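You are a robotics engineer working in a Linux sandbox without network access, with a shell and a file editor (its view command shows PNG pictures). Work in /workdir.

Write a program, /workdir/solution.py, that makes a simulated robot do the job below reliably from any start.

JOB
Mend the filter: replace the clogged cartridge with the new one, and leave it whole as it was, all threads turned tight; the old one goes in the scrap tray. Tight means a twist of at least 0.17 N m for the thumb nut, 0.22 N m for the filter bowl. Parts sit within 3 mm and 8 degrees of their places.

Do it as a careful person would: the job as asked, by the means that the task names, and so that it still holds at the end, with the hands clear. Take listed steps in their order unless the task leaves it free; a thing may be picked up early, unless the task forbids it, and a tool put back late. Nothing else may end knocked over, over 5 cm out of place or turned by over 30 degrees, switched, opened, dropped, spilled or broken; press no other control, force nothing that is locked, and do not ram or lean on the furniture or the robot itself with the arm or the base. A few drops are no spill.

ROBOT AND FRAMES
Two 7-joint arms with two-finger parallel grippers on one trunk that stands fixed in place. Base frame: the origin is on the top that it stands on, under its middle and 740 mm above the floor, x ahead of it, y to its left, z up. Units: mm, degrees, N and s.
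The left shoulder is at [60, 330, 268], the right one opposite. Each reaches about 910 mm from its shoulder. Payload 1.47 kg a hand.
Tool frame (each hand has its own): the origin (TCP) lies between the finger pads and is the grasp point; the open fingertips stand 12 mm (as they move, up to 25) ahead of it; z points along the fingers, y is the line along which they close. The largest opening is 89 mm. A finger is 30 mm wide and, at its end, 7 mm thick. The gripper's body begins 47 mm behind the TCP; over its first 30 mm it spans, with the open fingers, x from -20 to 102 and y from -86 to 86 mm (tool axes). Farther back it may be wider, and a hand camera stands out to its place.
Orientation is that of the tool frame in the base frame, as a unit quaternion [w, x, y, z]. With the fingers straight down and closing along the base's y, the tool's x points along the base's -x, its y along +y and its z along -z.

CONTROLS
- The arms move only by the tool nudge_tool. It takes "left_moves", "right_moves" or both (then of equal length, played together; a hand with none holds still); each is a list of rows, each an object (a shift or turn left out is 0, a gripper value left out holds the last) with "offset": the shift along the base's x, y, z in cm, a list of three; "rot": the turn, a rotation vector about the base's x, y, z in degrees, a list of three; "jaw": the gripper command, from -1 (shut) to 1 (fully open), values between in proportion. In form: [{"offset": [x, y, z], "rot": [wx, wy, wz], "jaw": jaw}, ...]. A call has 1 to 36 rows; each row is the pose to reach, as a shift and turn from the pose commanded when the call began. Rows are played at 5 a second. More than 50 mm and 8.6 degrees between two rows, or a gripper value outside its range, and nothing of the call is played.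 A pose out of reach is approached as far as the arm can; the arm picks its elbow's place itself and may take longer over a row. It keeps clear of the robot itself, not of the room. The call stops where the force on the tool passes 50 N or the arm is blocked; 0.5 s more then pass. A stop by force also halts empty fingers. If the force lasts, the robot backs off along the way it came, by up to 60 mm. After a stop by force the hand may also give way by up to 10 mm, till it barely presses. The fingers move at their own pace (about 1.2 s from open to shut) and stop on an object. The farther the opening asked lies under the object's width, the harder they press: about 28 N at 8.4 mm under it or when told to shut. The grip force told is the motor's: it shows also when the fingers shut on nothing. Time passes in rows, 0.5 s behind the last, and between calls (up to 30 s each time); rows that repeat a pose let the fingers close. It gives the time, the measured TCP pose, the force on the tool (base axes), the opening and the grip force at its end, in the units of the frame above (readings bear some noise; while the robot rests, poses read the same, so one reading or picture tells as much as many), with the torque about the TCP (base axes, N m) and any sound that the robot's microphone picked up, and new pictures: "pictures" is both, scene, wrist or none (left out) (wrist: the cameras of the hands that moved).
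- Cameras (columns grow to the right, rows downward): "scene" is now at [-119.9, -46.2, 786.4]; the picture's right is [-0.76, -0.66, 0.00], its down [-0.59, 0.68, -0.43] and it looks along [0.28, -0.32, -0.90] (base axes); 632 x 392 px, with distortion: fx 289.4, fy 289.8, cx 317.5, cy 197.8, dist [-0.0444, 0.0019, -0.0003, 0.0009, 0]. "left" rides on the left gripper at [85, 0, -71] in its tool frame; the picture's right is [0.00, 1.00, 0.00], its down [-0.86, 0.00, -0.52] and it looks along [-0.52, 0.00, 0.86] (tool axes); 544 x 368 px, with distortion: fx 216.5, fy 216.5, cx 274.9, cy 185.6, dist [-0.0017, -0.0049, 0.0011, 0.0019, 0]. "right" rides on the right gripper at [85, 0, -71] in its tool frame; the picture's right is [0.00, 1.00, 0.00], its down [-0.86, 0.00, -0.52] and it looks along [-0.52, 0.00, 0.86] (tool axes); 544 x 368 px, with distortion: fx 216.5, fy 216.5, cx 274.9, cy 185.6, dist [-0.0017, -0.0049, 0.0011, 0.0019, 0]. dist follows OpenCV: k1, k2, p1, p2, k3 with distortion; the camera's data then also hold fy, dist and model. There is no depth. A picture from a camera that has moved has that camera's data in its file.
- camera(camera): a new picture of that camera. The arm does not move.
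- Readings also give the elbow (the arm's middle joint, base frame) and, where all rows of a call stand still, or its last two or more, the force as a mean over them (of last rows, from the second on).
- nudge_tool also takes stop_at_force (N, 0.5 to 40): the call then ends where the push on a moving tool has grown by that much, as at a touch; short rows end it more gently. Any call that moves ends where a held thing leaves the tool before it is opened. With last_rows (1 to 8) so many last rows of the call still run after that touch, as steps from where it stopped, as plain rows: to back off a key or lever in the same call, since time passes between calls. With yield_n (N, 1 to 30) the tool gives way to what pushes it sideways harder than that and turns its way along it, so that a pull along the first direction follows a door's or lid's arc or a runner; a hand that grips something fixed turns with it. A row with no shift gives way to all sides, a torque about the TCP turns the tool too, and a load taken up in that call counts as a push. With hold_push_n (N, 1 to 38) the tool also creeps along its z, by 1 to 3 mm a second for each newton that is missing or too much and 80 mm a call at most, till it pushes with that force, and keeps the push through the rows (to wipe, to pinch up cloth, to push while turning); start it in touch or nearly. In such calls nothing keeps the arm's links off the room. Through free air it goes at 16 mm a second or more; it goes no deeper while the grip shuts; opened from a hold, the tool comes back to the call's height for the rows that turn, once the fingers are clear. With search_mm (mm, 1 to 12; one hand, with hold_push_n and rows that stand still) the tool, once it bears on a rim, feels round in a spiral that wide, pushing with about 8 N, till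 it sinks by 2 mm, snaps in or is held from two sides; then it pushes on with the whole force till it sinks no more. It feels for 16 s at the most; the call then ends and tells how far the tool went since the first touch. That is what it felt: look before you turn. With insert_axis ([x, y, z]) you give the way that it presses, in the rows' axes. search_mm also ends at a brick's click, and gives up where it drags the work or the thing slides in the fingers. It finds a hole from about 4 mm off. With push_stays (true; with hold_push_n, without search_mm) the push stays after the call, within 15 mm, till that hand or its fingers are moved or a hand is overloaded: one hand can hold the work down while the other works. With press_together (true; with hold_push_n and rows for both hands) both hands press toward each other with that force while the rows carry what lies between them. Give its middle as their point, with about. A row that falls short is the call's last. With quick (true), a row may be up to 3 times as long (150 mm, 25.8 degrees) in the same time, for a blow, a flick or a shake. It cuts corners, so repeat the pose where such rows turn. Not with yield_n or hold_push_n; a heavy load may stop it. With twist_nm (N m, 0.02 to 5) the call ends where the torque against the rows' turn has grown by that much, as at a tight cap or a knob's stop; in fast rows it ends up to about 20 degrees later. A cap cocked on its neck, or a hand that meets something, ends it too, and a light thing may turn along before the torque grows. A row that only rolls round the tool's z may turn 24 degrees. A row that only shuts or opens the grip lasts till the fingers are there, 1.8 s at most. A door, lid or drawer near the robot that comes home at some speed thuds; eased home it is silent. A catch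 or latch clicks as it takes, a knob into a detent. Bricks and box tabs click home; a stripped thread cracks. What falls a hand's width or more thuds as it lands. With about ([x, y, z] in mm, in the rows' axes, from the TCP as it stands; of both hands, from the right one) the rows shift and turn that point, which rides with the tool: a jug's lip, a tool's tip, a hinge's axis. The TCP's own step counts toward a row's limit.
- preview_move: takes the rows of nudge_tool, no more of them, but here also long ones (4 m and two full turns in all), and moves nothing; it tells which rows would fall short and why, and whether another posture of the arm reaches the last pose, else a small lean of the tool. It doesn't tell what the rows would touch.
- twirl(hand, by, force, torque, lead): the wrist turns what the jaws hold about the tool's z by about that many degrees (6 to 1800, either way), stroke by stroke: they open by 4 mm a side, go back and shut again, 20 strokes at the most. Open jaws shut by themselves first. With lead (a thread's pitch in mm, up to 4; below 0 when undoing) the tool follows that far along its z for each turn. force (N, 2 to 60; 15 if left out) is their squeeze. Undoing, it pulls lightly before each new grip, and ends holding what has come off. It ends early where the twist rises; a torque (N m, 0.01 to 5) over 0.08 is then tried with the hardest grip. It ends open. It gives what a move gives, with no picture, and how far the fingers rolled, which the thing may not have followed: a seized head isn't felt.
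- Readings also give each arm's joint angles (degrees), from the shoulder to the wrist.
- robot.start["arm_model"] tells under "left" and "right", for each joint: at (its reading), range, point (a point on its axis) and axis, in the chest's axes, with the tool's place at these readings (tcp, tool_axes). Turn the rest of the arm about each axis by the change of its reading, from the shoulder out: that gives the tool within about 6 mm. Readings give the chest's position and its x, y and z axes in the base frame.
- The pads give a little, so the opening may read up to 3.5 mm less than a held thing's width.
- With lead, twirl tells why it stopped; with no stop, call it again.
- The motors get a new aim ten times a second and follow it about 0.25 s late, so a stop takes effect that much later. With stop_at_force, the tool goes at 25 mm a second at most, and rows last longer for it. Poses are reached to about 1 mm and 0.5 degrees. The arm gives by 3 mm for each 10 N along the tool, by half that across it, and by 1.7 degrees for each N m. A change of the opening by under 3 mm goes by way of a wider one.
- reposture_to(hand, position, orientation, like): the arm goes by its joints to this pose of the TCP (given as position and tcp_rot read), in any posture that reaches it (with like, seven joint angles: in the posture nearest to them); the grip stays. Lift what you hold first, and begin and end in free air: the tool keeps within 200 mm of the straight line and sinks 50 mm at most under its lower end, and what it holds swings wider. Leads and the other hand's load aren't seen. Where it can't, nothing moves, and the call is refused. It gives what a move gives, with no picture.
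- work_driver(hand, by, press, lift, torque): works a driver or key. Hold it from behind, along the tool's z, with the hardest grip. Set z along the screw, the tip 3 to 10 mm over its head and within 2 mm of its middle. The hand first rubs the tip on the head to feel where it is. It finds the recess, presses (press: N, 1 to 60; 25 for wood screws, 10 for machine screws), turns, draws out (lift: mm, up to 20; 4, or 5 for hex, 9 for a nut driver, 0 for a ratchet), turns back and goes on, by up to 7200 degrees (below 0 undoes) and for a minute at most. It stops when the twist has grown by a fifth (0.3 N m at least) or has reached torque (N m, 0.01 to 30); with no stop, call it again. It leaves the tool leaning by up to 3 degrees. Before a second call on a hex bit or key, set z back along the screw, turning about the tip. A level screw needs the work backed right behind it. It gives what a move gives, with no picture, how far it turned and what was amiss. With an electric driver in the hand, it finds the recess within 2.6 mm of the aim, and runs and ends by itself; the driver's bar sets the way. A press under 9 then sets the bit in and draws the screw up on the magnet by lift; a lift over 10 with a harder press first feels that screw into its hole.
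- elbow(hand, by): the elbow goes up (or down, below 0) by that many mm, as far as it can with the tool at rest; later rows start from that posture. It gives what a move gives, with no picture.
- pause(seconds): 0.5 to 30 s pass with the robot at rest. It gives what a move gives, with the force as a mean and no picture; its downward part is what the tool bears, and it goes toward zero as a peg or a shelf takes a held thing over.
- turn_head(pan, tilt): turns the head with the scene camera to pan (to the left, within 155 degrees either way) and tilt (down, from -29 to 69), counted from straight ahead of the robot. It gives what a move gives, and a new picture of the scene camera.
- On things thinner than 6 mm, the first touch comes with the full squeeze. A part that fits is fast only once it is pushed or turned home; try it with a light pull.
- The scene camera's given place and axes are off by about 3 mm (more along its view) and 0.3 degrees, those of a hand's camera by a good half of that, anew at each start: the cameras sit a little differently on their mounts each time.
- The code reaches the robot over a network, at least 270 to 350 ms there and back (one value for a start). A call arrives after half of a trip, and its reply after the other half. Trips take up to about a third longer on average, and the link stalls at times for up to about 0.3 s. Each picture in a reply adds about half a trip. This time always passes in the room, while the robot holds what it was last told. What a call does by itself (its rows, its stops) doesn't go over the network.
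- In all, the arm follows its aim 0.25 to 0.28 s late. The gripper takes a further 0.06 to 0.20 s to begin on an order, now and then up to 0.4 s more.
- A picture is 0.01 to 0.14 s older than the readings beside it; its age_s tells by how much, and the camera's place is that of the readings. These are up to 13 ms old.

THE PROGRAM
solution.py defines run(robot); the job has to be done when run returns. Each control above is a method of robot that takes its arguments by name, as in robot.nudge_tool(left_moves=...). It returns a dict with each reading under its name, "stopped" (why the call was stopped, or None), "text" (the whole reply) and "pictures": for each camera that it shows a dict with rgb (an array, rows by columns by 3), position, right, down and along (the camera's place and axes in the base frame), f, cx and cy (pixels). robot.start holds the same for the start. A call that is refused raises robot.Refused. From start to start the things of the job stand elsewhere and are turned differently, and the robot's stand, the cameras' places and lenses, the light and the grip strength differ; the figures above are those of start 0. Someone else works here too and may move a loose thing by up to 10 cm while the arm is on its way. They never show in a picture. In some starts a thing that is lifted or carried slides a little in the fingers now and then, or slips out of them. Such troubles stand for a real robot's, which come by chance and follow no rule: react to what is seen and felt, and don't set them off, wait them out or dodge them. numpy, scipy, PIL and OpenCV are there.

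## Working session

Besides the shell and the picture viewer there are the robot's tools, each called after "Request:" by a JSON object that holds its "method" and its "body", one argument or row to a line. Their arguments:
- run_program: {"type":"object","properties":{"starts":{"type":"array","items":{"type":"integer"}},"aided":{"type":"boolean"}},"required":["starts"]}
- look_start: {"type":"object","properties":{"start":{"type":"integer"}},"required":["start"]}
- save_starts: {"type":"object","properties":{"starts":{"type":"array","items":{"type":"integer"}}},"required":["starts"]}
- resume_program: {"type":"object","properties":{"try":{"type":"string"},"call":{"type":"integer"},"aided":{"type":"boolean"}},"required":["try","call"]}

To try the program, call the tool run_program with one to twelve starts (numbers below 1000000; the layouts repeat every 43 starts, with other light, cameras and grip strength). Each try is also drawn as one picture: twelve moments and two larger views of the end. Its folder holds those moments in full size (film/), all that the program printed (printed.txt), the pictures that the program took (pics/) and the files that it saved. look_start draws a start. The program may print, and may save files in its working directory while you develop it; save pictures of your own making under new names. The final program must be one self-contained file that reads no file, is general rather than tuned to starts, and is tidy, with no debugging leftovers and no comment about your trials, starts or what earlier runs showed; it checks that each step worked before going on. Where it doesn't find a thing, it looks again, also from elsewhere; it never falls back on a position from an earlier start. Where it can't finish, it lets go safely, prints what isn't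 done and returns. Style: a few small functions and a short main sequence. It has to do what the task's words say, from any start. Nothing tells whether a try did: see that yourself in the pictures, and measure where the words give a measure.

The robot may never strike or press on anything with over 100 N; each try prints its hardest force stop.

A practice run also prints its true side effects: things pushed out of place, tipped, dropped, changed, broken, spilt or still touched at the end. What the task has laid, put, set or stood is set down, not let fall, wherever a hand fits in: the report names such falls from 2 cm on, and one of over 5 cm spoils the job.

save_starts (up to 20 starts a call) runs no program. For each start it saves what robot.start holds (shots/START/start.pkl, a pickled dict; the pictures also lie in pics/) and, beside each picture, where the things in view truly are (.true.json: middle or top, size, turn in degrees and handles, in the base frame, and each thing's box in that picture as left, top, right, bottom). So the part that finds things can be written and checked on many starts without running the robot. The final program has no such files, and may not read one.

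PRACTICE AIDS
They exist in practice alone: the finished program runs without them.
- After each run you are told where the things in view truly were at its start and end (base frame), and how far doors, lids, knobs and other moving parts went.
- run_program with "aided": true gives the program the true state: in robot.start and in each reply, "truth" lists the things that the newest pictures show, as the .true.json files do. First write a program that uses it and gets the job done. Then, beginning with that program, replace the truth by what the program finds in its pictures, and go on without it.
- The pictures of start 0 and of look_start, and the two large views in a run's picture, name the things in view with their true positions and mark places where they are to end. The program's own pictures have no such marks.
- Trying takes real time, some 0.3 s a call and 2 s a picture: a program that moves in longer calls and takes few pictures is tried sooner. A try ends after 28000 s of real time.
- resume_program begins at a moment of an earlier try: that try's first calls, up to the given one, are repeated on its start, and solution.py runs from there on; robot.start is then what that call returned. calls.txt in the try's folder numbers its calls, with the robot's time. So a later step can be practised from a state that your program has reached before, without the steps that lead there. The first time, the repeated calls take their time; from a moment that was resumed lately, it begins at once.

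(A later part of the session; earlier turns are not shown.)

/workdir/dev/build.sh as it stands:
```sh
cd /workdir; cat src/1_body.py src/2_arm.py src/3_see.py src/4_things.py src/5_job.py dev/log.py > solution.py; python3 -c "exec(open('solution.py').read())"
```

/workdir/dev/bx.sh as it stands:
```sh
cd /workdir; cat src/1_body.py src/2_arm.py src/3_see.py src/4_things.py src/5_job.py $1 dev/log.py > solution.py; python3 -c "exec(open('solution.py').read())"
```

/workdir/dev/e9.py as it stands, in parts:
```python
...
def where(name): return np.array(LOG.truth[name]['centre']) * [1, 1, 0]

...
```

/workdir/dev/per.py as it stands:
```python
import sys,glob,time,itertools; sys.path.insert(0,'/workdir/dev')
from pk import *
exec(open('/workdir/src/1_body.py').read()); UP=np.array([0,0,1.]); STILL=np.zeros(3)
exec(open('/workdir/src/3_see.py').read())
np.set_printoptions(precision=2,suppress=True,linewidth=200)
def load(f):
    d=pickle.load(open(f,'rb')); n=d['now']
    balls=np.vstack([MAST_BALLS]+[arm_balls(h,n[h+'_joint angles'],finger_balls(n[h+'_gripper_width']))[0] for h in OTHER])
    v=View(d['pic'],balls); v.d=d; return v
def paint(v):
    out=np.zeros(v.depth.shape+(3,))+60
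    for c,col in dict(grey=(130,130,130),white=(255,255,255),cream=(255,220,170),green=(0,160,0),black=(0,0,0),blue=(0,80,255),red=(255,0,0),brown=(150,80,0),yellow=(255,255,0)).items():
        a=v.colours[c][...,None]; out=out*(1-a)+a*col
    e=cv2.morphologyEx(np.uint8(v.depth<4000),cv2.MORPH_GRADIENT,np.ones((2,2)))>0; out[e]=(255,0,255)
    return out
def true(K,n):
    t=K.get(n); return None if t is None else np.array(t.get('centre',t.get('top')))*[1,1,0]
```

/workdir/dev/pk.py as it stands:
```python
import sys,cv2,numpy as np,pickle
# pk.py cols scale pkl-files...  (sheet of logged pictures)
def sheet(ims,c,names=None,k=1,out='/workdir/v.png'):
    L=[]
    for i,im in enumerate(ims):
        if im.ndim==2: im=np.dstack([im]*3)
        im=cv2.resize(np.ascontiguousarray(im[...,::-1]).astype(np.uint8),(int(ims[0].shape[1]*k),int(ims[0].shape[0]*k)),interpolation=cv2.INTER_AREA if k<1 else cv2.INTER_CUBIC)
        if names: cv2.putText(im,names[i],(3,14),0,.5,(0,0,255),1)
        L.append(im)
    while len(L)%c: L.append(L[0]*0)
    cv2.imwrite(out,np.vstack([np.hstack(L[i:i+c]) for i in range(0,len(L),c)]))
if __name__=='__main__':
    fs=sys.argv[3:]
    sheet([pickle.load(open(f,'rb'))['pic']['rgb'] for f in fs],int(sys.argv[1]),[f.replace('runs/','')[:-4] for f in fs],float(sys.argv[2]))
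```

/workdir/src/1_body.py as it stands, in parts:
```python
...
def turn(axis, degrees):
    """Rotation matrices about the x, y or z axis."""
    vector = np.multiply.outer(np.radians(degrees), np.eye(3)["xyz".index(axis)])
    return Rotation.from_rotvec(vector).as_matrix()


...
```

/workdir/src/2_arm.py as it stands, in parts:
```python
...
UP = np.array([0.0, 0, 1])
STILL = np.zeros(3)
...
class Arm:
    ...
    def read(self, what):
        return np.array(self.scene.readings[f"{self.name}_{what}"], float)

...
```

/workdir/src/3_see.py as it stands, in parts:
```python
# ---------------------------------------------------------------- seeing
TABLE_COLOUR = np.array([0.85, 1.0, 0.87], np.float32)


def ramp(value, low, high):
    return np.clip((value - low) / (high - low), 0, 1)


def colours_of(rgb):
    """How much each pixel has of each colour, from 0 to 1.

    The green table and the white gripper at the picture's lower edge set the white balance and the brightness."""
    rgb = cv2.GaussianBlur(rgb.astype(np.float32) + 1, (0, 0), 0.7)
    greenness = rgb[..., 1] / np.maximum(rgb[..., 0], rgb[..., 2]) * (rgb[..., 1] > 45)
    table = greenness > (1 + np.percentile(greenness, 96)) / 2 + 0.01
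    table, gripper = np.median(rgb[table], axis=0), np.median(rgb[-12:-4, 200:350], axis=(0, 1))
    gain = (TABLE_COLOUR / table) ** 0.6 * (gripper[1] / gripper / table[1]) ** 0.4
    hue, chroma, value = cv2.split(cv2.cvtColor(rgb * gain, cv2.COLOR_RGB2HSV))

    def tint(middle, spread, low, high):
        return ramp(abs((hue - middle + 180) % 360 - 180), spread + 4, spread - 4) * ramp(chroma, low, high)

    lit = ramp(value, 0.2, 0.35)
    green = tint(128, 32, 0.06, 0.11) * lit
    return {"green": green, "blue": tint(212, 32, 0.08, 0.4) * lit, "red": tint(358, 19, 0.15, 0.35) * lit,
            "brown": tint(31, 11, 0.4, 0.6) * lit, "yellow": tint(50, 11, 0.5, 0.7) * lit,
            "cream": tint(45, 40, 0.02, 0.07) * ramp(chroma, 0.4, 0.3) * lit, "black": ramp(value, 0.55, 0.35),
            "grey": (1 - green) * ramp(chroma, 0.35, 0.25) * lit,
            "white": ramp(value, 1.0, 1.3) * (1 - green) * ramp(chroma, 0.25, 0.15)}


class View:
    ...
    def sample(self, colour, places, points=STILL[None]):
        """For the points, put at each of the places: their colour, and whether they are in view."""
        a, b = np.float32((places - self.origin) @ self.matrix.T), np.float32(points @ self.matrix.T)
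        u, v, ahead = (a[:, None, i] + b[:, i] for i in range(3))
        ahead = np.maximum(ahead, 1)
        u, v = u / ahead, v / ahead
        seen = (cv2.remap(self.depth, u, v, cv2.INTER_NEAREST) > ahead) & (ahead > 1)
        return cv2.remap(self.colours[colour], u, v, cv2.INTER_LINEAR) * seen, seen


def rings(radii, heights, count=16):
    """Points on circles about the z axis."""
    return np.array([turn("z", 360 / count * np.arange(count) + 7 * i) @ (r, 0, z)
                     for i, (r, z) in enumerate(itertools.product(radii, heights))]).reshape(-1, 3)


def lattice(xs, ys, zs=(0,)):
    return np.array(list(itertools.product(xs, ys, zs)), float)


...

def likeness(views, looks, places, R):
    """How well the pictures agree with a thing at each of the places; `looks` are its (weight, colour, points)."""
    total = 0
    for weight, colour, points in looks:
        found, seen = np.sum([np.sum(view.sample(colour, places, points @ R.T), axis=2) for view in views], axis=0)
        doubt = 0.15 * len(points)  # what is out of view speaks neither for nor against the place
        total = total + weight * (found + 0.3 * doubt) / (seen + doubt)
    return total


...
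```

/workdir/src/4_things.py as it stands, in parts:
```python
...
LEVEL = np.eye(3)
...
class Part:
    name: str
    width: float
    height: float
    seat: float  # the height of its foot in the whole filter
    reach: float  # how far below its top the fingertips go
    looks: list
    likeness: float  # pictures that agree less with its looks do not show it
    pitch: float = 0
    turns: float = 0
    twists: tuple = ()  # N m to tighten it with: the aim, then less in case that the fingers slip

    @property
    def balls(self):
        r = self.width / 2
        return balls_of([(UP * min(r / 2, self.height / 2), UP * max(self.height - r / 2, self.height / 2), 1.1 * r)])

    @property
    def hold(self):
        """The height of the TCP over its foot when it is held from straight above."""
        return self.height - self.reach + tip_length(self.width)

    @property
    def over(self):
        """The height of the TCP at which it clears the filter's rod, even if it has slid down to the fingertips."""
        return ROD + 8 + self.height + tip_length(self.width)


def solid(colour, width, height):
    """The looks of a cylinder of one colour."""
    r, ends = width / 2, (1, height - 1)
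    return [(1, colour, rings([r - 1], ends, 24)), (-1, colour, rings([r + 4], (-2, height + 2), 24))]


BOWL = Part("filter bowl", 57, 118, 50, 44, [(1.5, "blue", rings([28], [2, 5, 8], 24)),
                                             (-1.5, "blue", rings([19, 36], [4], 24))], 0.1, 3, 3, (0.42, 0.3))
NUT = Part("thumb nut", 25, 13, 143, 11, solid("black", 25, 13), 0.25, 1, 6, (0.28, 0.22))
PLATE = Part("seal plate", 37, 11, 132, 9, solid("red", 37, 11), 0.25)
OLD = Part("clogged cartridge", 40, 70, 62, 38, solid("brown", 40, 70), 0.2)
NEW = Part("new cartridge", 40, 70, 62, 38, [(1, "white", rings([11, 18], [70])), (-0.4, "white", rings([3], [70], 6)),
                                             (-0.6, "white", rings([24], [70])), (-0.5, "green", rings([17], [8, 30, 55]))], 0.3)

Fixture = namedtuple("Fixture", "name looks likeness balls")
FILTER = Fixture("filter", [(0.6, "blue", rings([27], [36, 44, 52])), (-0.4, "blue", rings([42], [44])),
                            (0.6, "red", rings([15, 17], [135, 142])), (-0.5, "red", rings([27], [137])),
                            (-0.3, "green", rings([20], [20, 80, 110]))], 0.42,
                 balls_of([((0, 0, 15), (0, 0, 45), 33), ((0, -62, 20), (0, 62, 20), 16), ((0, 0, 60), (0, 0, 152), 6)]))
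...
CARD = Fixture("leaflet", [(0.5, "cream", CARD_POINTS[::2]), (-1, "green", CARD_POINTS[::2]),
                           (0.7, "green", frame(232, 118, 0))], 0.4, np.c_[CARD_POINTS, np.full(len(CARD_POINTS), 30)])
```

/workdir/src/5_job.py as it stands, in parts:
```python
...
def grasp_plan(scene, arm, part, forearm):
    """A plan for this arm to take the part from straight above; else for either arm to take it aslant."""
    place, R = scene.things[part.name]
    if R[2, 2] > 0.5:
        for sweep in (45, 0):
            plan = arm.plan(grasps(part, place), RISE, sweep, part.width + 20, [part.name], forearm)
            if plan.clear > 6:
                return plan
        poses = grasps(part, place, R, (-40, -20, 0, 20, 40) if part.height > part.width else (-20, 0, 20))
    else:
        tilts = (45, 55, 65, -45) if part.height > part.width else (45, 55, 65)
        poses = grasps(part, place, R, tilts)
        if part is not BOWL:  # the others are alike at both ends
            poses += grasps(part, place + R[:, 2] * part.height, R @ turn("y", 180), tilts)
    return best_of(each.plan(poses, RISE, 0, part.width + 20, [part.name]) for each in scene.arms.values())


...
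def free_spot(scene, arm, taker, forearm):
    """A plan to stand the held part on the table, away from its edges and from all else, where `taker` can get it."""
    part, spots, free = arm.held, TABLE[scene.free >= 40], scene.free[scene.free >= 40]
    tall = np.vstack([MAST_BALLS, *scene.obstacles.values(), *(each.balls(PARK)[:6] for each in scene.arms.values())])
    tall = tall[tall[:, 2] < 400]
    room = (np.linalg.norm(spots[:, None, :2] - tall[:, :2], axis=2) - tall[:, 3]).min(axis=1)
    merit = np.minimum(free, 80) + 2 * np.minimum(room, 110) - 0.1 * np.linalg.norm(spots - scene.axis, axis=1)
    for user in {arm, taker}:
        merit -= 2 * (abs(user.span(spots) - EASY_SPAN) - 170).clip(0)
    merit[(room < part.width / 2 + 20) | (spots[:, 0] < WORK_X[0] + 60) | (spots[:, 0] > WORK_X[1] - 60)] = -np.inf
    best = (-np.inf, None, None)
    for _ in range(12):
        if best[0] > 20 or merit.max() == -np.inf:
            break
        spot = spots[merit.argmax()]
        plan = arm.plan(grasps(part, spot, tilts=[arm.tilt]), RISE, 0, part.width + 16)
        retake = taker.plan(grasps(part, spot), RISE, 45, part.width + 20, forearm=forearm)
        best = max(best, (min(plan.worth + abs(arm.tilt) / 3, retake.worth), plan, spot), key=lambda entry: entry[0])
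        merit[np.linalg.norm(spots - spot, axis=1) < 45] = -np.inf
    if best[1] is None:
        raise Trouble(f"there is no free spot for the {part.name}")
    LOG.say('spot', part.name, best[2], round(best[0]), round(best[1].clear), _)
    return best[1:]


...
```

```bash
cd /workdir; python3 - <<'EOF'
s=open('src/4_things.py').read()
def rep(a,b):
    global s
    assert s.count(a)==1,(s.count(a),a)
    s=s.replace(a,b)
rep("""    looks: list
""","""    lean: float  # how far a hand that stands it on the table can lean
    looks: list
""")
rep("118, 50, 44, [","118, 50, 44, 85, [")
rep("143, 11, solid","143, 11, 20, solid"); rep("132, 9, solid","132, 9, 20, solid")
s=s.replace("40, 70, 62, 38,","40, 70, 62, 38, 70,")
open('src/4_things.py','w').write(s)
s=open('src/5_job.py').read()
rep("(-40, -20, 0, 20, 40) if part.height > part.width else (-20, 0, 20))","[tilt for tilt in (-40, -20, 0, 20, 40) if abs(tilt) <= part.lean])")
rep("tilts = (45, 55, 65, -45) if part.height > part.width else (45, 55, 65)","tilts = [tilt for tilt in (-45, 45, 58, 70, 85) if tilt <= max(part.lean, 58)]")
rep("tilts=[arm.tilt])","tilts=[np.clip(arm.tilt, -part.lean, part.lean)])")
open('src/5_job.py','w').write(s)
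EOF
sh dev/build.sh; timeout 500 python3 dev/ly.py 0 3 2>&1 | cut -c1-150 &
python3 - <<'EOF'
import glob,pickle,collections
for r in sorted(glob.glob('runs/0[12][0-9]_start*')):
    seen=set()
    for f in sorted(glob.glob(r+'/p*.pkl')):
        try: d=pickle.load(open(f,'rb'))
        except Exception: continue
        if not isinstance(d,dict) or 'known' not in d: continue
        for n,t in d['known'].items():
            if t.get('tilt',0)>30 and t.get('centre',[0,0,99])[2]<75:
                k=(n[:9],tuple(int(v)//10 for v in t['centre']))
                if k not in seen: seen.add(k); print(r[5:],f[-9:-4],n,t['centre'],t['tilt'],t['yaw'])
EOF
wait
```

```text
019_start10 p077l filter bowl [-160.0, -171.0, 29.0] 90 59.0
019_start2 p167r thumb nut [311.0, 108.0, 13.0] 90 -135.0
019_start2 p208r seal plate [-116.0, -190.0, 6.0] 180 -84.0
019_start2 p305r new cartridge [420.0, 214.0, -708.0] 112 -26.0
019_start2 p307r new cartridge [354.0, 265.0, -720.0] 90 139.0
019_start27 p080l filter bowl [127.0, -150.0, 29.0] 90 -135.0
019_start27 p178l thumb nut [-111.0, -279.0, 7.0] 180 -45.0
019_start4 p079l filter bowl [620.0, -94.0, -707.0] 89 -77.0
019_start4 p081l filter bowl [615.0, -95.0, -711.0] 90 -76.0
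019_start4 p171l thumb nut [-201.0, -113.0, -727.0] 91 -135.0
019_start4 p173l thumb nut [-514.0, -373.0, -727.0] 90 40.0
019_start6 p078l filter bowl [1243.0, 301.0, -668.0] 129 -44.0
019_start6 p080l filter bowl [1330.0, 317.0, -711.0] 90 -79.0
020_start10 p208l thumb nut [-438.0, -1698.0, -727.0] 90 -127.0
020_start10 p303r clogged cartridge [181.0, -697.0, 20.0] 90 -13.0
020_start10 p331r clogged cartridge [666.0, -189.0, -720.0] 90 90.0
020_start10 p373l new cartridge [268.0, -350.0, 20.0] 90 147.0
020_start11 p336l new cartridge [158.0, -173.0, 20.0] 90 -111.0
020_start12 p397r clogged cartridge [407.0, -295.0, -705.0] 180 51.0
020_start12 p490l seal plate [10.0, -201.0, 6.0] 180 -69.0
020_start18 p377r new cartridge [270.0, 343.0, 20.0] 90 36.0
020_start24 p143l filter bowl [1053.0, 1018.0, -711.0] 90 -100.0
020_start27 p257l clogged cartridge [713.0, 400.0, -720.0] 90 128.0
020_start27 p323l new cartridge [670.0, 99.0, -720.0] 90 -106.0
020_start4 p329r clogged cartridge [10.0, -542.0, 41.0] 53 -115.0
020_start4 p378l new cartridge [97.0, -229.0, 20.0] 90 13.0
020_start5 p262l clogged cartridge [383.0, 67.0, 19.0] 90 -166.0
020_start5 p325l new cartridge [474.0, -87.0, 20.0] 90 119.0
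020_start7 p215l thumb nut [60.0, 367.0, 13.0] 90 -43.0
020_start7 p308l clogged cartridge [388.0, 333.0, 35.0] 180 82.0
020_start7 p346l clogged cartridge [97.0, 499.0, 39.0] 180 95.0
0 filter [-80.   90.   28.5] axis [-1.  0.] l clear -27 tilt 70 [101 -25  31 145  -3  70 -50] | spot [ 130. -110.    0.] 23 [ -23   63   86  127    8 
0 new ca [100.  60.  20.] axis [ 0.9 -0.5] l clear -18 tilt 45 [-32  10  95 132  15  87  30] | spot [ 130. -110.    0.] 28 [   5   27   62  114   18  
0 filter [-150.  -140.    28.5] axis [0.9 0.5] r clear 13 tilt 85 [134 -38  -3 157   4  59 100] | spot [160. -30.   0.] 19 [  29   35   19  101   28  
0 new ca [ 120. -150.   20.] axis [ 0.9 -0.5] l clear 37 tilt 70 [ 76  17   0 103  15  75  40] | spot [ 130. -110.    0.] 8 [  65   58   -1   54   31 
0 filter [-120.    40.    28.5] axis [0. 1.] r clear -7 tilt 45 [ 79  39  39  83  -3 106  30] | spot [160. -30.   0.] 23 [  -1   19   66  111    4  10
0 new ca [ 130. -160.   20.] axis [-0.9  0.5] l clear 32 tilt 70 [ 74  19   2 100  14  76  40] | spot [ 130. -110.    0.] 8 [  65   58   -1   54   31 
0 filter [-110.  -310.    28.5] axis [-0. -1.] r clear 22 tilt -45 [-103  -41  -28  161  -37  101  160] | spot [160. -30.   0.] 23 [-65  77 112 155 -2
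0 new ca [-120.  100.   20.] axis [-0.5  0.9] l clear 8 tilt 70 [151 -37  -8 159 -29  59 -80] | spot [ 130. -110.    0.] 8 [145 -79 -96 147 -17  29 -8
3 filter [260.  230.   28.5] axis [-1.  0.] r clear 35 tilt 85 [  62   24   13   93  -12   62 -100] | spot [420. 210.   0.] 17 [  92   24  -21  119 -1
3 new ca [-10. 170.  20.] axis [1. 0.] l clear 35 tilt 70 [168 -57 -29 162 -32  92 -20] | spot [320. 160.   0.] 8 [ 68 -78 -92 159 -13  51 -90] 3s
3 filter [330.  120.   28.5] axis [-0. -1.] r clear -39 tilt 85 [ 93   9 -37 116  10  53 140] | spot [420. 210.   0.] 17 [  92   24  -21  119 -115   5
3 new ca [320. 130.  20.] axis [-1.  0.] r clear 14 tilt 70 [  89    9  -23  118  -20   47 -100] | spot [280. 210.   0.] 7 [113  31 -42 146   8 -57  2
3 filter [310.  270.   28.5] axis [0. 1.] r clear 72 tilt 85 [ 67  51   4  48  -5  86 -20] | spot [420. 210.   0.] 17 [  92   24  -21  119 -115   58  
3 new ca [210. 270.  20.] axis [-0. -1.] r clear 31 tilt 70 [ 95  19 -22 109  21  36 150] | spot [280. 210.   0.] 7 [113  31 -42 146   8 -57  20] 9s
3 filter [ 20.  440.   28.5] axis [0. 1.] l clear 3 tilt 58 [-104  -36    5  156   -3   91  -10] | spot [320. 160.   0.] 23 [ -23   25   48  105    8 
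3 new ca [ 20. 450.  20.] axis [-0.9  0.5] l clear -11 tilt 45 [ 89  32 139 154   0  92  30] | spot [320. 160.   0.] 28 [ -39    7   54  124   19   90
```

```bash
cd /workdir; cat > dev/ds.py <<'EOF'
import sys; sys.path.insert(0,'/workdir/dev')
from per import *
exec(open('/workdir/src/4_things.py').read())
PARTS={p.name:p for p in (BOWL,NUT,PLATE,OLD,NEW)}
def proj(pic,p):
    K=np.array([[pic['f'],0,pic['cx']],[0,pic['f'],pic['cy']],[0,0,1]]); a=K@np.array([pic['right'],pic['down'],pic['along']])@(p-np.array(pic['position']))
    return a[:2]/a[2],a[2]
def index(pat='runs/0[12][0-9]_start*'):
    out=[]
    for f in sorted(glob.glob(pat+'/p*.pkl')):
        d=pickle.load(open(f,'rb'))
        if not isinstance(d,dict) or 'known' not in d or 'where' not in d: continue
        out.append((f,d['where'],d['known'],{k:v for k,v in d['pic'].items() if k!='rgb'},d['now'][d['cam']+'_position']))
    return out
if __name__=='__main__':
    I=index(); pickle.dump(I,open('dev/index.pkl','wb'))
    import collections; print(len(I),collections.Counter(w for _,w,*_ in I).most_common(20))
EOF
python3 dev/ds.py
cat > dev/crops.py <<'EOF'
import sys; sys.path.insert(0,'/workdir/dev')
from ds import *
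I=pickle.load(open('dev/index.pkl','rb')); rng=np.random.default_rng(int(sys.argv[1]))
ims=[];names=[]
for n,lying,k in [('filter bowl',0,8),('filter bowl',1,4),('new cartridge',1,4),('new cartridge',0,4),('clogged cartridge',1,4),('thumb nut',1,4),('thumb nut',0,4)]:
    C=[]
    for f,w,K,pic,pos in I:
        t=K.get(n)
        if not t or 'centre' not in t or not w.startswith('view') or not 0<t['centre'][2]<65 or (45<t['tilt']<135)!=lying: continue
        (u,v),z=proj(pic,np.array(t['centre']))
        if z>0 and 40<u<500 and 40<v<300: C.append((f,u,v,z))
    for i in rng.permutation(len(C))[:k]:
        f,u,v,z=C[i]; rgb=pickle.load(open(f,'rb'))['pic']['rgb']; h=int(max(PARTS[n].height,50)*.75*216/z)
        ims.append(cv2.resize(cv2.getRectSubPix(rgb,(2*h,2*h),(u,v)),(180,180),interpolation=cv2.INTER_CUBIC)); names.append(f[5:-4].replace('start','')+' %d'%z)
sheet(ims,8,names)
EOF
python3 dev/crops.py 0
```

```text
Traceback (most recent call last):
  File "/workdir/dev/ds.py", line 16, in <module>
    I=index(); pickle.dump(I,open('dev/index.pkl','wb'))
  File "/workdir/dev/ds.py", line 13, in index
    out.append((f,d['where'],d['known'],{k:v for k,v in d['pic'].items() if k!='rgb'},d['now'][d['cam']+'_position']))
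                                                                                      ~~~~~~~~^^^^^^^^^^^^^^^^^^^^^^
KeyError: 'scene_position'
Traceback (most recent call last):
  File "/workdir/dev/crops.py", line 3, in <module>
    I=pickle.load(open('dev/index.pkl','rb')); rng=np.random.default_rng(int(sys.argv[1]))
                  ~~~~^^^^^^^^^^^^^^^^^^^^^^
FileNotFoundError: [Errno 2] No such file or directory: 'dev/index.pkl'
```

View /workdir/v.png

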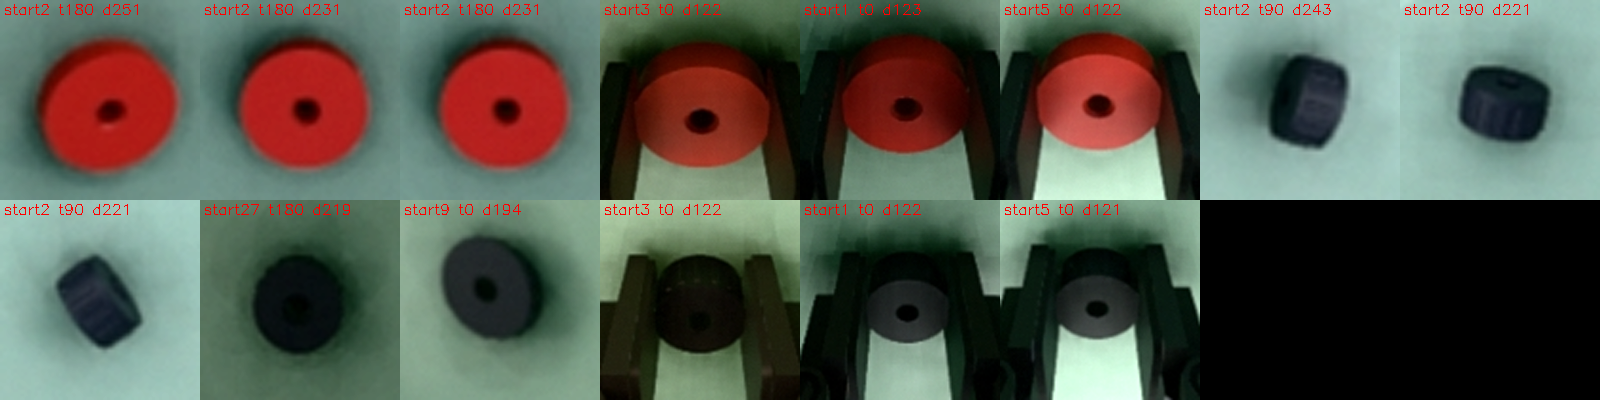

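```bash
cd /workdir; sed -i "s/or 'where' not in d: continue/or 'where' not in d or d['cam']=='scene': continue/" dev/ds.py; python3 dev/ds.py; python3 dev/crops.py 0
```

```text
Traceback (most recent call last):
  File "/workdir/dev/ds.py", line 16, in <module>
    I=index(); pickle.dump(I,open('dev/index.pkl','wb'))
  File "/workdir/dev/ds.py", line 13, in index
    out.append((f,d['where'],d['known'],{k:v for k,v in d['pic'].items() if k!='rgb'},d['now'][d['cam']+'_position']))
                                                                                      ~~~~~~~~^^^^^^^^^^^^^^^^^^^^^^
KeyError: 'left_position'
Traceback (most recent call last):
  File "/workdir/dev/crops.py", line 3, in <module>
    I=pickle.load(open('dev/index.pkl','rb')); rng=np.random.default_rng(int(sys.argv[1]))
                  ~~~~^^^^^^^^^^^^^^^^^^^^^^
FileNotFoundError: [Errno 2] No such file or directory: 'dev/index.pkl'
```

View /workdir/v.png

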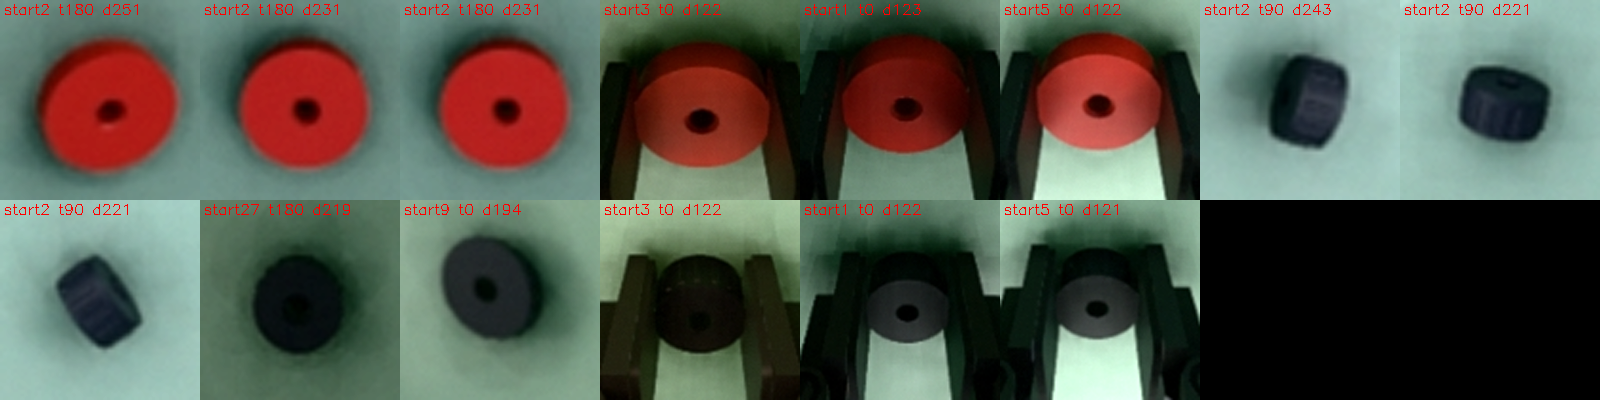

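```bash
cd /workdir; sed -i "s/or d\['cam'\]=='scene': continue/or d['cam']=='scene' or 'left_position' not in d['now']: continue/" dev/ds.py; python3 dev/ds.py && python3 dev/crops.py 0
```

```text
966 [('view<look_around<<genexpr><search', 93), ('view<overviews<survey', 80), ('view<look_at<pick<fetch', 53), ('picture', 51), ('peek<take_off', 51), ('view<look_around<survey<insist', 48), ('view<drop', 46), ('view<overviews<drop', 44), ('peek<lower_onto<put_on<insist', 40), ('view<look_at<stand<set_aside', 36), ('peek<take_off<remove<insist', 34), ('view<set_aside<remove<insist', 32), ('peek<set_aside', 27), ('peek<lower<set_aside', 27), ('view<look_at<set_aside', 27), ('peek<stand<set_aside<remove', 25), ('peek<pick<fetch<put_on', 21), ('view<look_at<take_off', 20), ('picture<take_off', 16), ('picture<series', 15)]
```

View /workdir/v.png

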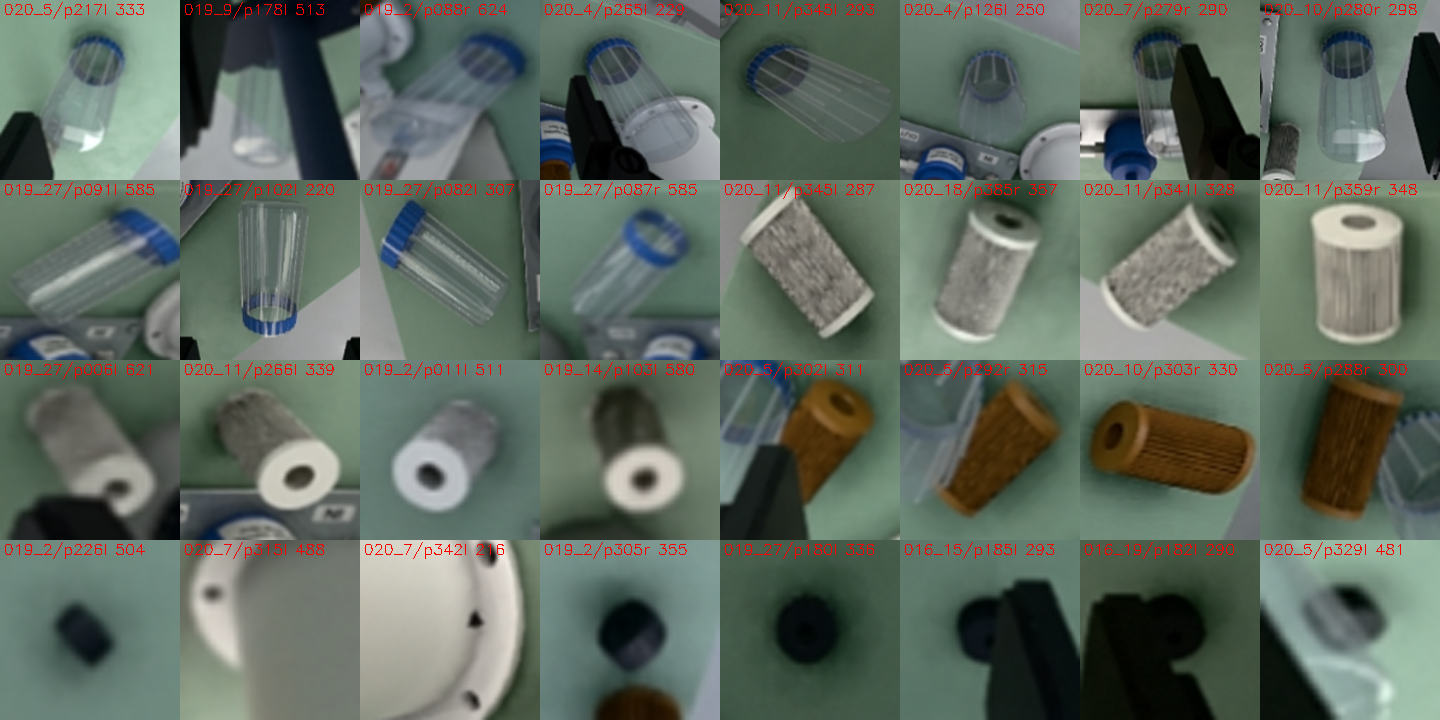

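```bash
cd /workdir; cp -r src src_bak1; python3 - <<'EOF'
s=open('src/3_see.py').read()
def rep(a,b):
    global s
    assert s.count(a)==1,(s.count(a),a)
    s=s.replace(a,b)
rep("u, v, ahead = (a[:, None, i] + b[:, i] for i in range(3))","u, v, ahead = (a[:, None, i] + b[..., i] for i in range(3))")
rep('''    green = tint(128, 32, 0.06, 0.11) * lit
''','''    green, yellow = tint(128, 32, 0.06, 0.11) * lit, tint(50, 11, 0.5, 0.7) * lit
''')
rep('''"yellow": tint(50, 11, 0.5, 0.7) * lit,''','''"yellow": yellow, "ground": green + yellow,''')
a=s.index("def likeness(")
s=s[:a]+'''def outline(width, low, high, off):
    """A function that gives points `off` outside the outline of a cylinder about z, for each line of sight."""
    arc, sides = np.radians(np.arange(10, 180, 20)), np.linspace(low, high, 2 + int((high - low) / 14))
    angle = np.r_[arc, -arc, 0 * sides, 0 * sides + np.pi][:, None]
    z = np.r_[0 * arc + high, 0 * arc + low, sides, sides][:, None]

    def points(sight):
        side = unit(np.cross(sight + [1e-3, 0, 0], UP))[:, None]
        up = unit(np.cross(side, sight[:, None]))
        rim = np.cos(angle) * side + np.sin(angle) * np.cross(side, UP) * np.where(sight[:, None, 2:] > 0, 1, -1)
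        return width / 2 * rim + z * UP + off * (np.cos(angle) * side + np.sin(angle) * up)

    return points


def unit(vectors):
    return vectors / np.linalg.norm(vectors, axis=-1, keepdims=True)


def likeness(views, looks, places, R, pivot):
    """How well the pictures agree with a thing that has its pivot at each of the places."""
    total = 0
    for weight, colour, shape in looks:
        found = seen = 0
        for view in views:
            points = shape((places - view.origin) @ R) if callable(shape) else shape
            values, shown = view.sample(colour, places, (points - pivot) @ R.T)
            found, seen = found + values.mean(axis=1), seen + shown.mean(axis=1)
        total = total + weight * (found + 0.3 * DOUBT) / (seen + DOUBT)
    return total


def fit(views, looks, places, rotations, step, swing=0, pivot=STILL, tries=8):
    """The best of the places (`step` apart) and rotations (`swing` apart), refined: (likeness, origin, rotation)."""
    scores = np.array([likeness(views, looks, places, R, pivot) for R in rotations])
    best = list(zip(*np.unravel_index(scores.argsort(axis=None)[::-1][:tries], scores.shape)))
    if step < 0.7:
        i, j = best[0]
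        return scores[i, j], places[j] - rotations[i] @ pivot, rotations[i]
    shifts, turns = step / 2 * lattice(range(-2, 3), range(-2, 3)), turn("z", np.unique([-swing / 2, 0, swing / 2]))
    return max((fit(views, looks, places[j] + shifts, turns @ rotations[i], step / 2, swing / 2, pivot, 1)
                for i, j in best), key=lambda found: found[0])
'''
rep("\n\n\ndef ramp(","\nDOUBT = 0.15  # so that what is out of view speaks neither for nor against a place\n\n\ndef ramp(")
open('src/3_see.py','w').write(s)
s=open('src/4_things.py').read()
a=s.index("def solid("); b=s.index("Fixture = ")
s=s[:a]+'''def edge(weight, colour, width, low, high, inside=3):
    """Looks: a colour is there inside a cylinder's outline, and not outside."""
    return [(weight, colour, outline(width, low, high, -inside)), (-weight, colour, outline(width, low, high, 4))]


def solid(colour, width, height):
    return edge(0.65, colour, width, 0, height) + edge(-0.35, "ground", width, 0, height)


BOWL = Part("filter bowl", 57, 118, 50, 44, 85,
            edge(0.8, "blue", 57, 0, 13, 2) + [(-0.3, "blue", rings([12], [45]))] + edge(-0.4, "ground", 55, 13, 118),
            0.1, 3, 3, (0.42, 0.3))
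NUT = Part("thumb nut", 25, 13, 143, 11, 20, solid("black", 25, 13), 0.25, 1, 6, (0.28, 0.22))
PLATE = Part("seal plate", 37, 11, 132, 9, 20, solid("red", 37, 11), 0.25)
OLD = Part("clogged cartridge", 40, 70, 62, 38, 70, solid("brown", 40, 70), 0.2)
NEW = Part("new cartridge", 40, 70, 62, 38, 70, solid("grey", 40, 70), 0.3)

'''+s[b:]
open('src/4_things.py','w').write(s)
EOF
cat > dev/evA.py <<'EOF'
"""single close views of standing parts: score, error, best false score"""
import sys; sys.path.insert(0,'/workdir/dev')
from ds import *
I=pickle.load(open('dev/index.pkl','rb'))
around=6*lattice(range(-20,21),range(-20,21))
def cases(n):
    for f,w,K,pic,pos in I:
        t=K.get(n)
        if not t or 'centre' not in t or not w.startswith('view<look_at') or not 0<t['centre'][2]<65 or 20<t['tilt']<160: continue
        if np.linalg.norm((np.array(t['centre'])-pos)[:2])<30 and pos[2]-t['centre'][2]>80: yield f,t
for n in sys.argv[1:]:
    P=next(p for k,p in PARTS.items() if n in k); out=[]; t0=time.time()
    for f,t in cases(P.name):
        v=load(f); c=np.array(t['centre'])-UP*P.height/2; c[2]=round(c[2]/4)*4
        if P is not FILTER and 'filter bowl' in v.d['known']: pass
        s,p,R=fit([v],P.looks,c+around+[2,3,0],[LEVEL],6,tries=3)
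        far=around[np.linalg.norm(around,axis=1)>P.width*.8+10]
        s2,p2,_=fit([v],P.looks,c+far,[LEVEL],6,tries=3)
        out.append((s,np.linalg.norm(p-c),s2,f[5:-4]))
    A=np.array([o[:3] for o in out]); print(P.name,len(out),'score',np.percentile(A[:,0],[0,10,50,100]),'err',np.percentile(A[:,1],[50,90,100]),'false',np.percentile(A[:,2],[50,90,100]),'%.2fs'%((time.time()-t0)/len(out)))
    print('   worst',[(o[3],round(o[0],2),round(o[1],1)) for o in sorted(out)[:3]],[(o[3],round(o[2],2)) for o in sorted(out,key=lambda o:-o[2])[:2]])
EOF
export OMP_NUM_THREADS=1; (python3 dev/evA.py bowl clog > /tmp/a1 &  python3 dev/evA.py nut plate new > /tmp/a2; wait); cat /tmp/a1 /tmp/a2 | sed 's/np.float64//g;s/np.float32//g'
```

```text
filter bowl 23 score [0.29 0.35 0.39 0.46] err [2.25 3.73 6.45] false [0.14 0.24 0.28] 0.21s
   worst [('016_start20/p083l', (0.29), (6.5)), ('016_start3/p437r', (0.32), (2.8)), ('020_start14/p422r', (0.35), (1.6))] [('020_start18/p115r', (0.28)), ('020_start13/p146r', (0.25))]
clogged cartridge 28 score [0.68 0.76 0.86 0.87] err [2.08 3.77 4.27] false [0.22 0.3  0.37] 0.21s
   worst [('016_start3/p215l', (0.68), (2.8)), ('016_start3/p207r', (0.72), (0.4)), ('020_start7/p279r', (0.76), (2.7))] [('016_start3/p215l', (0.37)), ('016_start5/p210r', (0.3))]
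thumb nut 23 score [0.82 0.85 0.87 0.87] err [2.46 3.01 3.38] false [0.51 0.65 0.72] 0.21s
   worst [('020_start11/p216l', (0.82), (1.9)), ('020_start2/p207r', (0.83), (1.7)), ('020_start2/p449r', (0.84), (1.2))] [('016_start7/p164r', (0.72)), ('020_start24/p256l', (0.7))]
seal plate 26 score [0.68 0.82 0.87 0.87] err [1.82 2.81 3.8 ] false [0.3  0.35 0.36] 0.19s
   worst [('020_start13/p291r', (0.68), (1.0)), ('020_start27/p238l', (0.79), (0.8)), ('016_start20/p184l', (0.8), (1.6))] [('016_start3/p187r', (0.36)), ('016_start24/p177l', (0.35))]
new cartridge 20 score [0.6  0.65 0.81 0.87] err [1.92 4.49 5.83] false [0.41 0.56 0.57] 0.21s
   worst [('020_start13/p351r', (0.6), (1.0)), ('020_start27/p306l', (0.63), (1.9)), ('020_start10/p363l', (0.65), (1.2))] [('016_start3/p243l', (0.57)), ('020_start2/p330r', (0.56))]
```

```bash
cd /workdir; cat > dev/showA.py <<'EOF'
import sys; sys.path.insert(0,'/workdir/dev')
from ds import *
around=6*lattice(range(-20,21),range(-20,21)); ims=[]; names=[]
for a in sys.argv[1:]:
    n,f=a.split(':'); P=next(p for k,p in PARTS.items() if n in k); v=load('runs/'+f+'.pkl'); t=v.d['known'][P.name]
    c=np.array(t['centre'])-UP*P.height/2
    far=around[np.linalg.norm(around,axis=1)>P.width*.8+10]
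    s2,p2,_=fit([v],P.looks,c+far,[LEVEL],6,tries=3)
    im=np.ascontiguousarray(paint(v)); rgb=v.d['pic']['rgb'].copy()
    for q,col in((c,(0,255,255)),(p2,(255,0,0))):
      for w,cn,sh in P.looks[:2]:
        pts=sh((q-v.origin)[None])[0] if callable(sh) else sh
        for p in pts+q: (u,w_),z=proj(v.d['pic'],p); cv2.circle(rgb,(int(u),int(w_)),0,col,-1)
    ims+=[rgb,im]; names+=[a,'%.2f'%s2]
sheet(ims,4,names,.8)
EOF
python3 dev/showA.py nut:016_start7/p164r nut:020_start24/p256l new:016_start3/p243l new:020_start13/p351r bowl:016_start20/p083l bowl:020_start18/p115r
```

```text
(no output)
```

View /workdir/v.png

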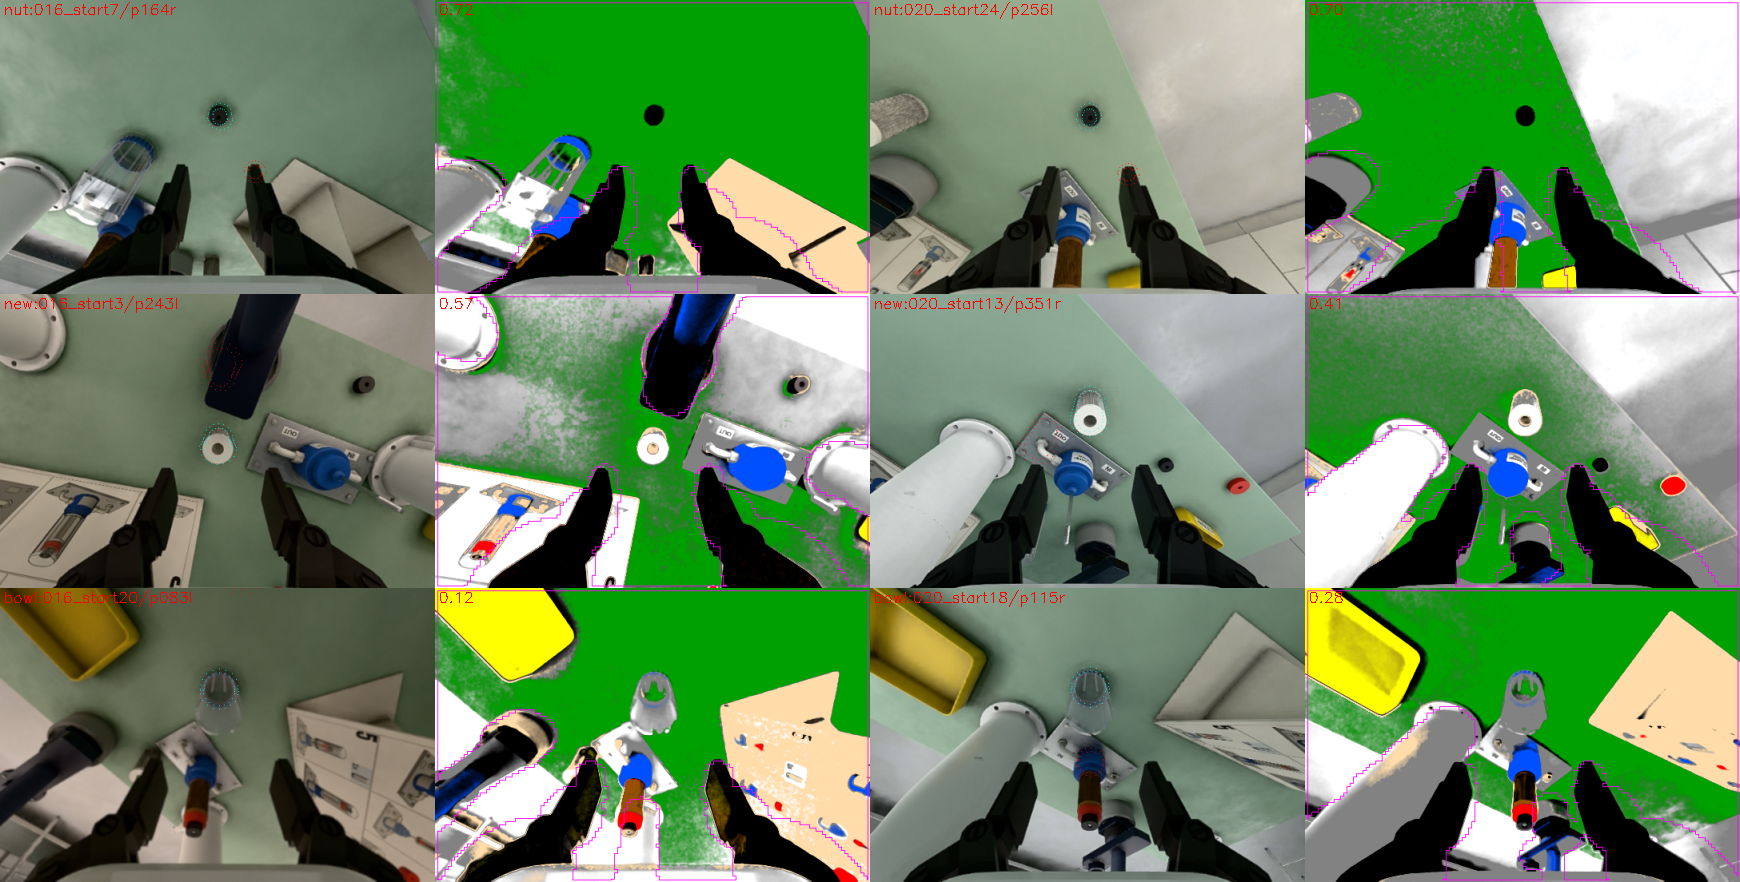

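```bash
cd /workdir; cat > dev/col.py <<'EOF'
import sys; sys.path.insert(0,'/workdir/dev')
from ds import *
I=pickle.load(open('dev/index.pkl','rb'))
import collections
by=collections.defaultdict(list)
for f,w,K,pic,pos in I:
    if w.startswith(('view<look_around<survey','view<overviews<survey')): by[f.split('/')[1]].append(f)
def px(v,rgb,P):
    out=[]
    for p in P:
        (u,w),z=proj(v.d['pic'],p)
        if z>0 and 5<u<538 and 5<w<362 and v.depth[int(w),int(u)]>z: out.append(rgb[int(round(w)),int(round(u))])
    return np.array(out).reshape(-1,3)
def ft(c): c=np.log(c); return np.c_[c[:,1]-(c[:,0]+c[:,2])/2,c[:,2]-c[:,0]]*100
seen=set()
for r,fs in by.items():
    if r.split('_')[1] in seen: continue
    seen.add(r.split('_')[1])
    K=pickle.load(open(fs[-1],'rb'))['known']; F=np.array(K['filter bowl']['centre'])*[1,1,0]; sg=np.sign(K['filter bowl']['yaw'])
    P=lattice(range(-150,600,25),range(-450,450,25)); P=P[((P[:,0]-F[0])*sg<170)&((P[:,0]-F[0])*sg>-150)&(np.linalg.norm(P-F,axis=1)>110)&(np.linalg.norm(P-F,axis=1)<350)]
    line=r[4:]
    for f in fs[::2][:2]:
        v=load(f); rgb=cv2.GaussianBlur(v.d['pic']['rgb'].astype(np.float32)+1,(0,0),.7)
        hide=[np.c_[np.array(t.get('centre',t.get('top')))[None],[75 if 'tray' not in n else 120]] for n,t in K.items() if n!='leaflet']
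        if 'leaflet' in K: hide.append(np.c_[CARD.balls[:,:3]@turn('z',K['leaflet']['yaw']).T+np.array(K['leaflet']['centre'])*[1,1,0],CARD.balls[:,3]+25])
        top=px(v,rgb,rings([14],[70])+np.array(K['new cartridge']['centre'])*[1,1,0]) if 'new cartridge' in K else []
        v.hide(np.vstack(hide+[[[60,330,0,90],[60,-330,0,90],[0,0,0,90]]]))
        t=px(v,rgb,P); g,s=v.sample('green',P)
        if len(t)<15: continue
        grip=np.median(rgb[-12:-4,200:350],axis=(0,1))[None]
        T=ft(t); line+=' | g%.2f tab %s %s grip %s new %s'%((g>.7).sum()/s.sum(),np.percentile(T[:,0],[8,50,92]).round(),np.median(T[:,1]).round(),ft(grip)[0].round(),np.median(ft(top),axis=0).round() if len(top) else '')
    print(line.replace('. ',' ').replace('.]',']'))
EOF
python3 dev/col.py
```

```text
start1 | g0.89 tab [18 19 21] 10.0 grip [5 8] new [4 2] | g0.93 tab [16 18 21] 7.0 grip [2 3] new [ 4 -0]
start12 | g0.95 tab [11 13 17] -35.0 grip [ -3 -36] new [ -1 -38] | g1.00 tab [16 17 21] -8.0 grip [ 3 -9] new [  2 -12]
start14 | g0.94 tab [13 15 16] -1.0 grip [3 2] new [ 2 -7] | g0.97 tab [13 16 17] -1.0 grip [ 5 -0] new [ 2 -7]
start15 | g0.74 tab [ 7 14 42] 9.0 grip [1 8] new [ 1 -0] | g0.86 tab [11 14 33] 9.0 grip [2 9] new [2 1]
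start19 | g0.85 tab [15 20 40] -9.0 grip [ 7 -6] new [  2 -13] | g0.86 tab [16 19 43] -6.0 grip [ 5 -2] new [  3 -10]
start20 | g0.85 tab [14 17 25] -11.0 grip [ 5 -5] new [ 2 -9] | g0.87 tab [13 16 29] -16.0 grip [  3 -10] new [  1 -18]
start24 | g0.93 tab [15 17 19] 2.0 grip [ 3 -0] new [ 5 -3] | g0.99 tab [16 17 19] -6.0 grip [ 5 -5] new [  4 -11]
start27 | g0.84 tab [ 4 18 22] 10.0 grip [2 7] new [2 2] | g0.76 tab [ 4 18 22] 2.0 grip [ 4 -4] new [ 3 -5]
start3 | g0.90 tab [13 17 21] -12.0 grip [  3 -11] new [  2 -16] | g0.93 tab [15 17 21] -4.0 grip [ 5 -2] new [ 3 -8]
start5 | g1.00 tab [16 18 20] 8.0 grip [2 4] new [4 1] | g1.00 tab [16 17 19] 6.0 grip [3 3] new [ 4 -1]
start7 | g0.91 tab [13 17 18] -2.0 grip [ 4 -0] new [ 2 -8] | g0.90 tab [12 15 18] -2.0 grip [3 2] new [ 2 -6]
start8 | g0.89 tab [15 16 19] 9.0 grip [2 6] new [3 3] | g0.87 tab [15 16 20] 9.0 grip [2 3] new [3 3]
start10 | g0.93 tab [14 17 19] 8.0 grip [1 2] new [ 2 -1] | g0.95 tab [16 17 21] 8.0 grip [1 2] new [ 2 -1]
start2 | g0.87 tab [13 14 17] 13.0 grip [-1  8] new [0 5] | g0.92 tab [13 14 18] 16.0 grip [1 8] new [-0  8]
start4 | g0.79 tab [ 2 17 21] 2.0 grip [ 1 -2] new [ 2 -4] | g0.86 tab [ 3 16 20] 9.0 grip [1 6] new [1 1]
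start6 | g0.82 tab [ 7 17 20] 6.0 grip [3 2] new [ 3 -2] | g0.88 tab [ 9 18 20] 6.0 grip [1 0] new [ 3 -2]
start9 | g0.83 tab [ 4 16 18] 7.0 grip [1 2] new [ 3 -1] | g0.84 tab [ 3 17 20] 7.0 grip [1 3] new [ 2 -1]
start11 | g0.86 tab [ 6 18 20] 0.0 grip [ 1 -3] new [ 2 -6] | g0.84 tab [ 5 18 22] -4.0 grip [ 2 -7] new [  4 -10]
start13 | g0.89 tab [16 18 20] 5.0 grip [1 1] new [ 3 -2] | g0.90 tab [16 17 21] 5.0 grip [4 8] new 
start18 | g0.88 tab [ 6 14 16] -5.0 grip [ 5 -7] new [ 2 -8] | g0.77 tab [11 15 18] 4.0 grip [5 5] new [ 3 -2]
```

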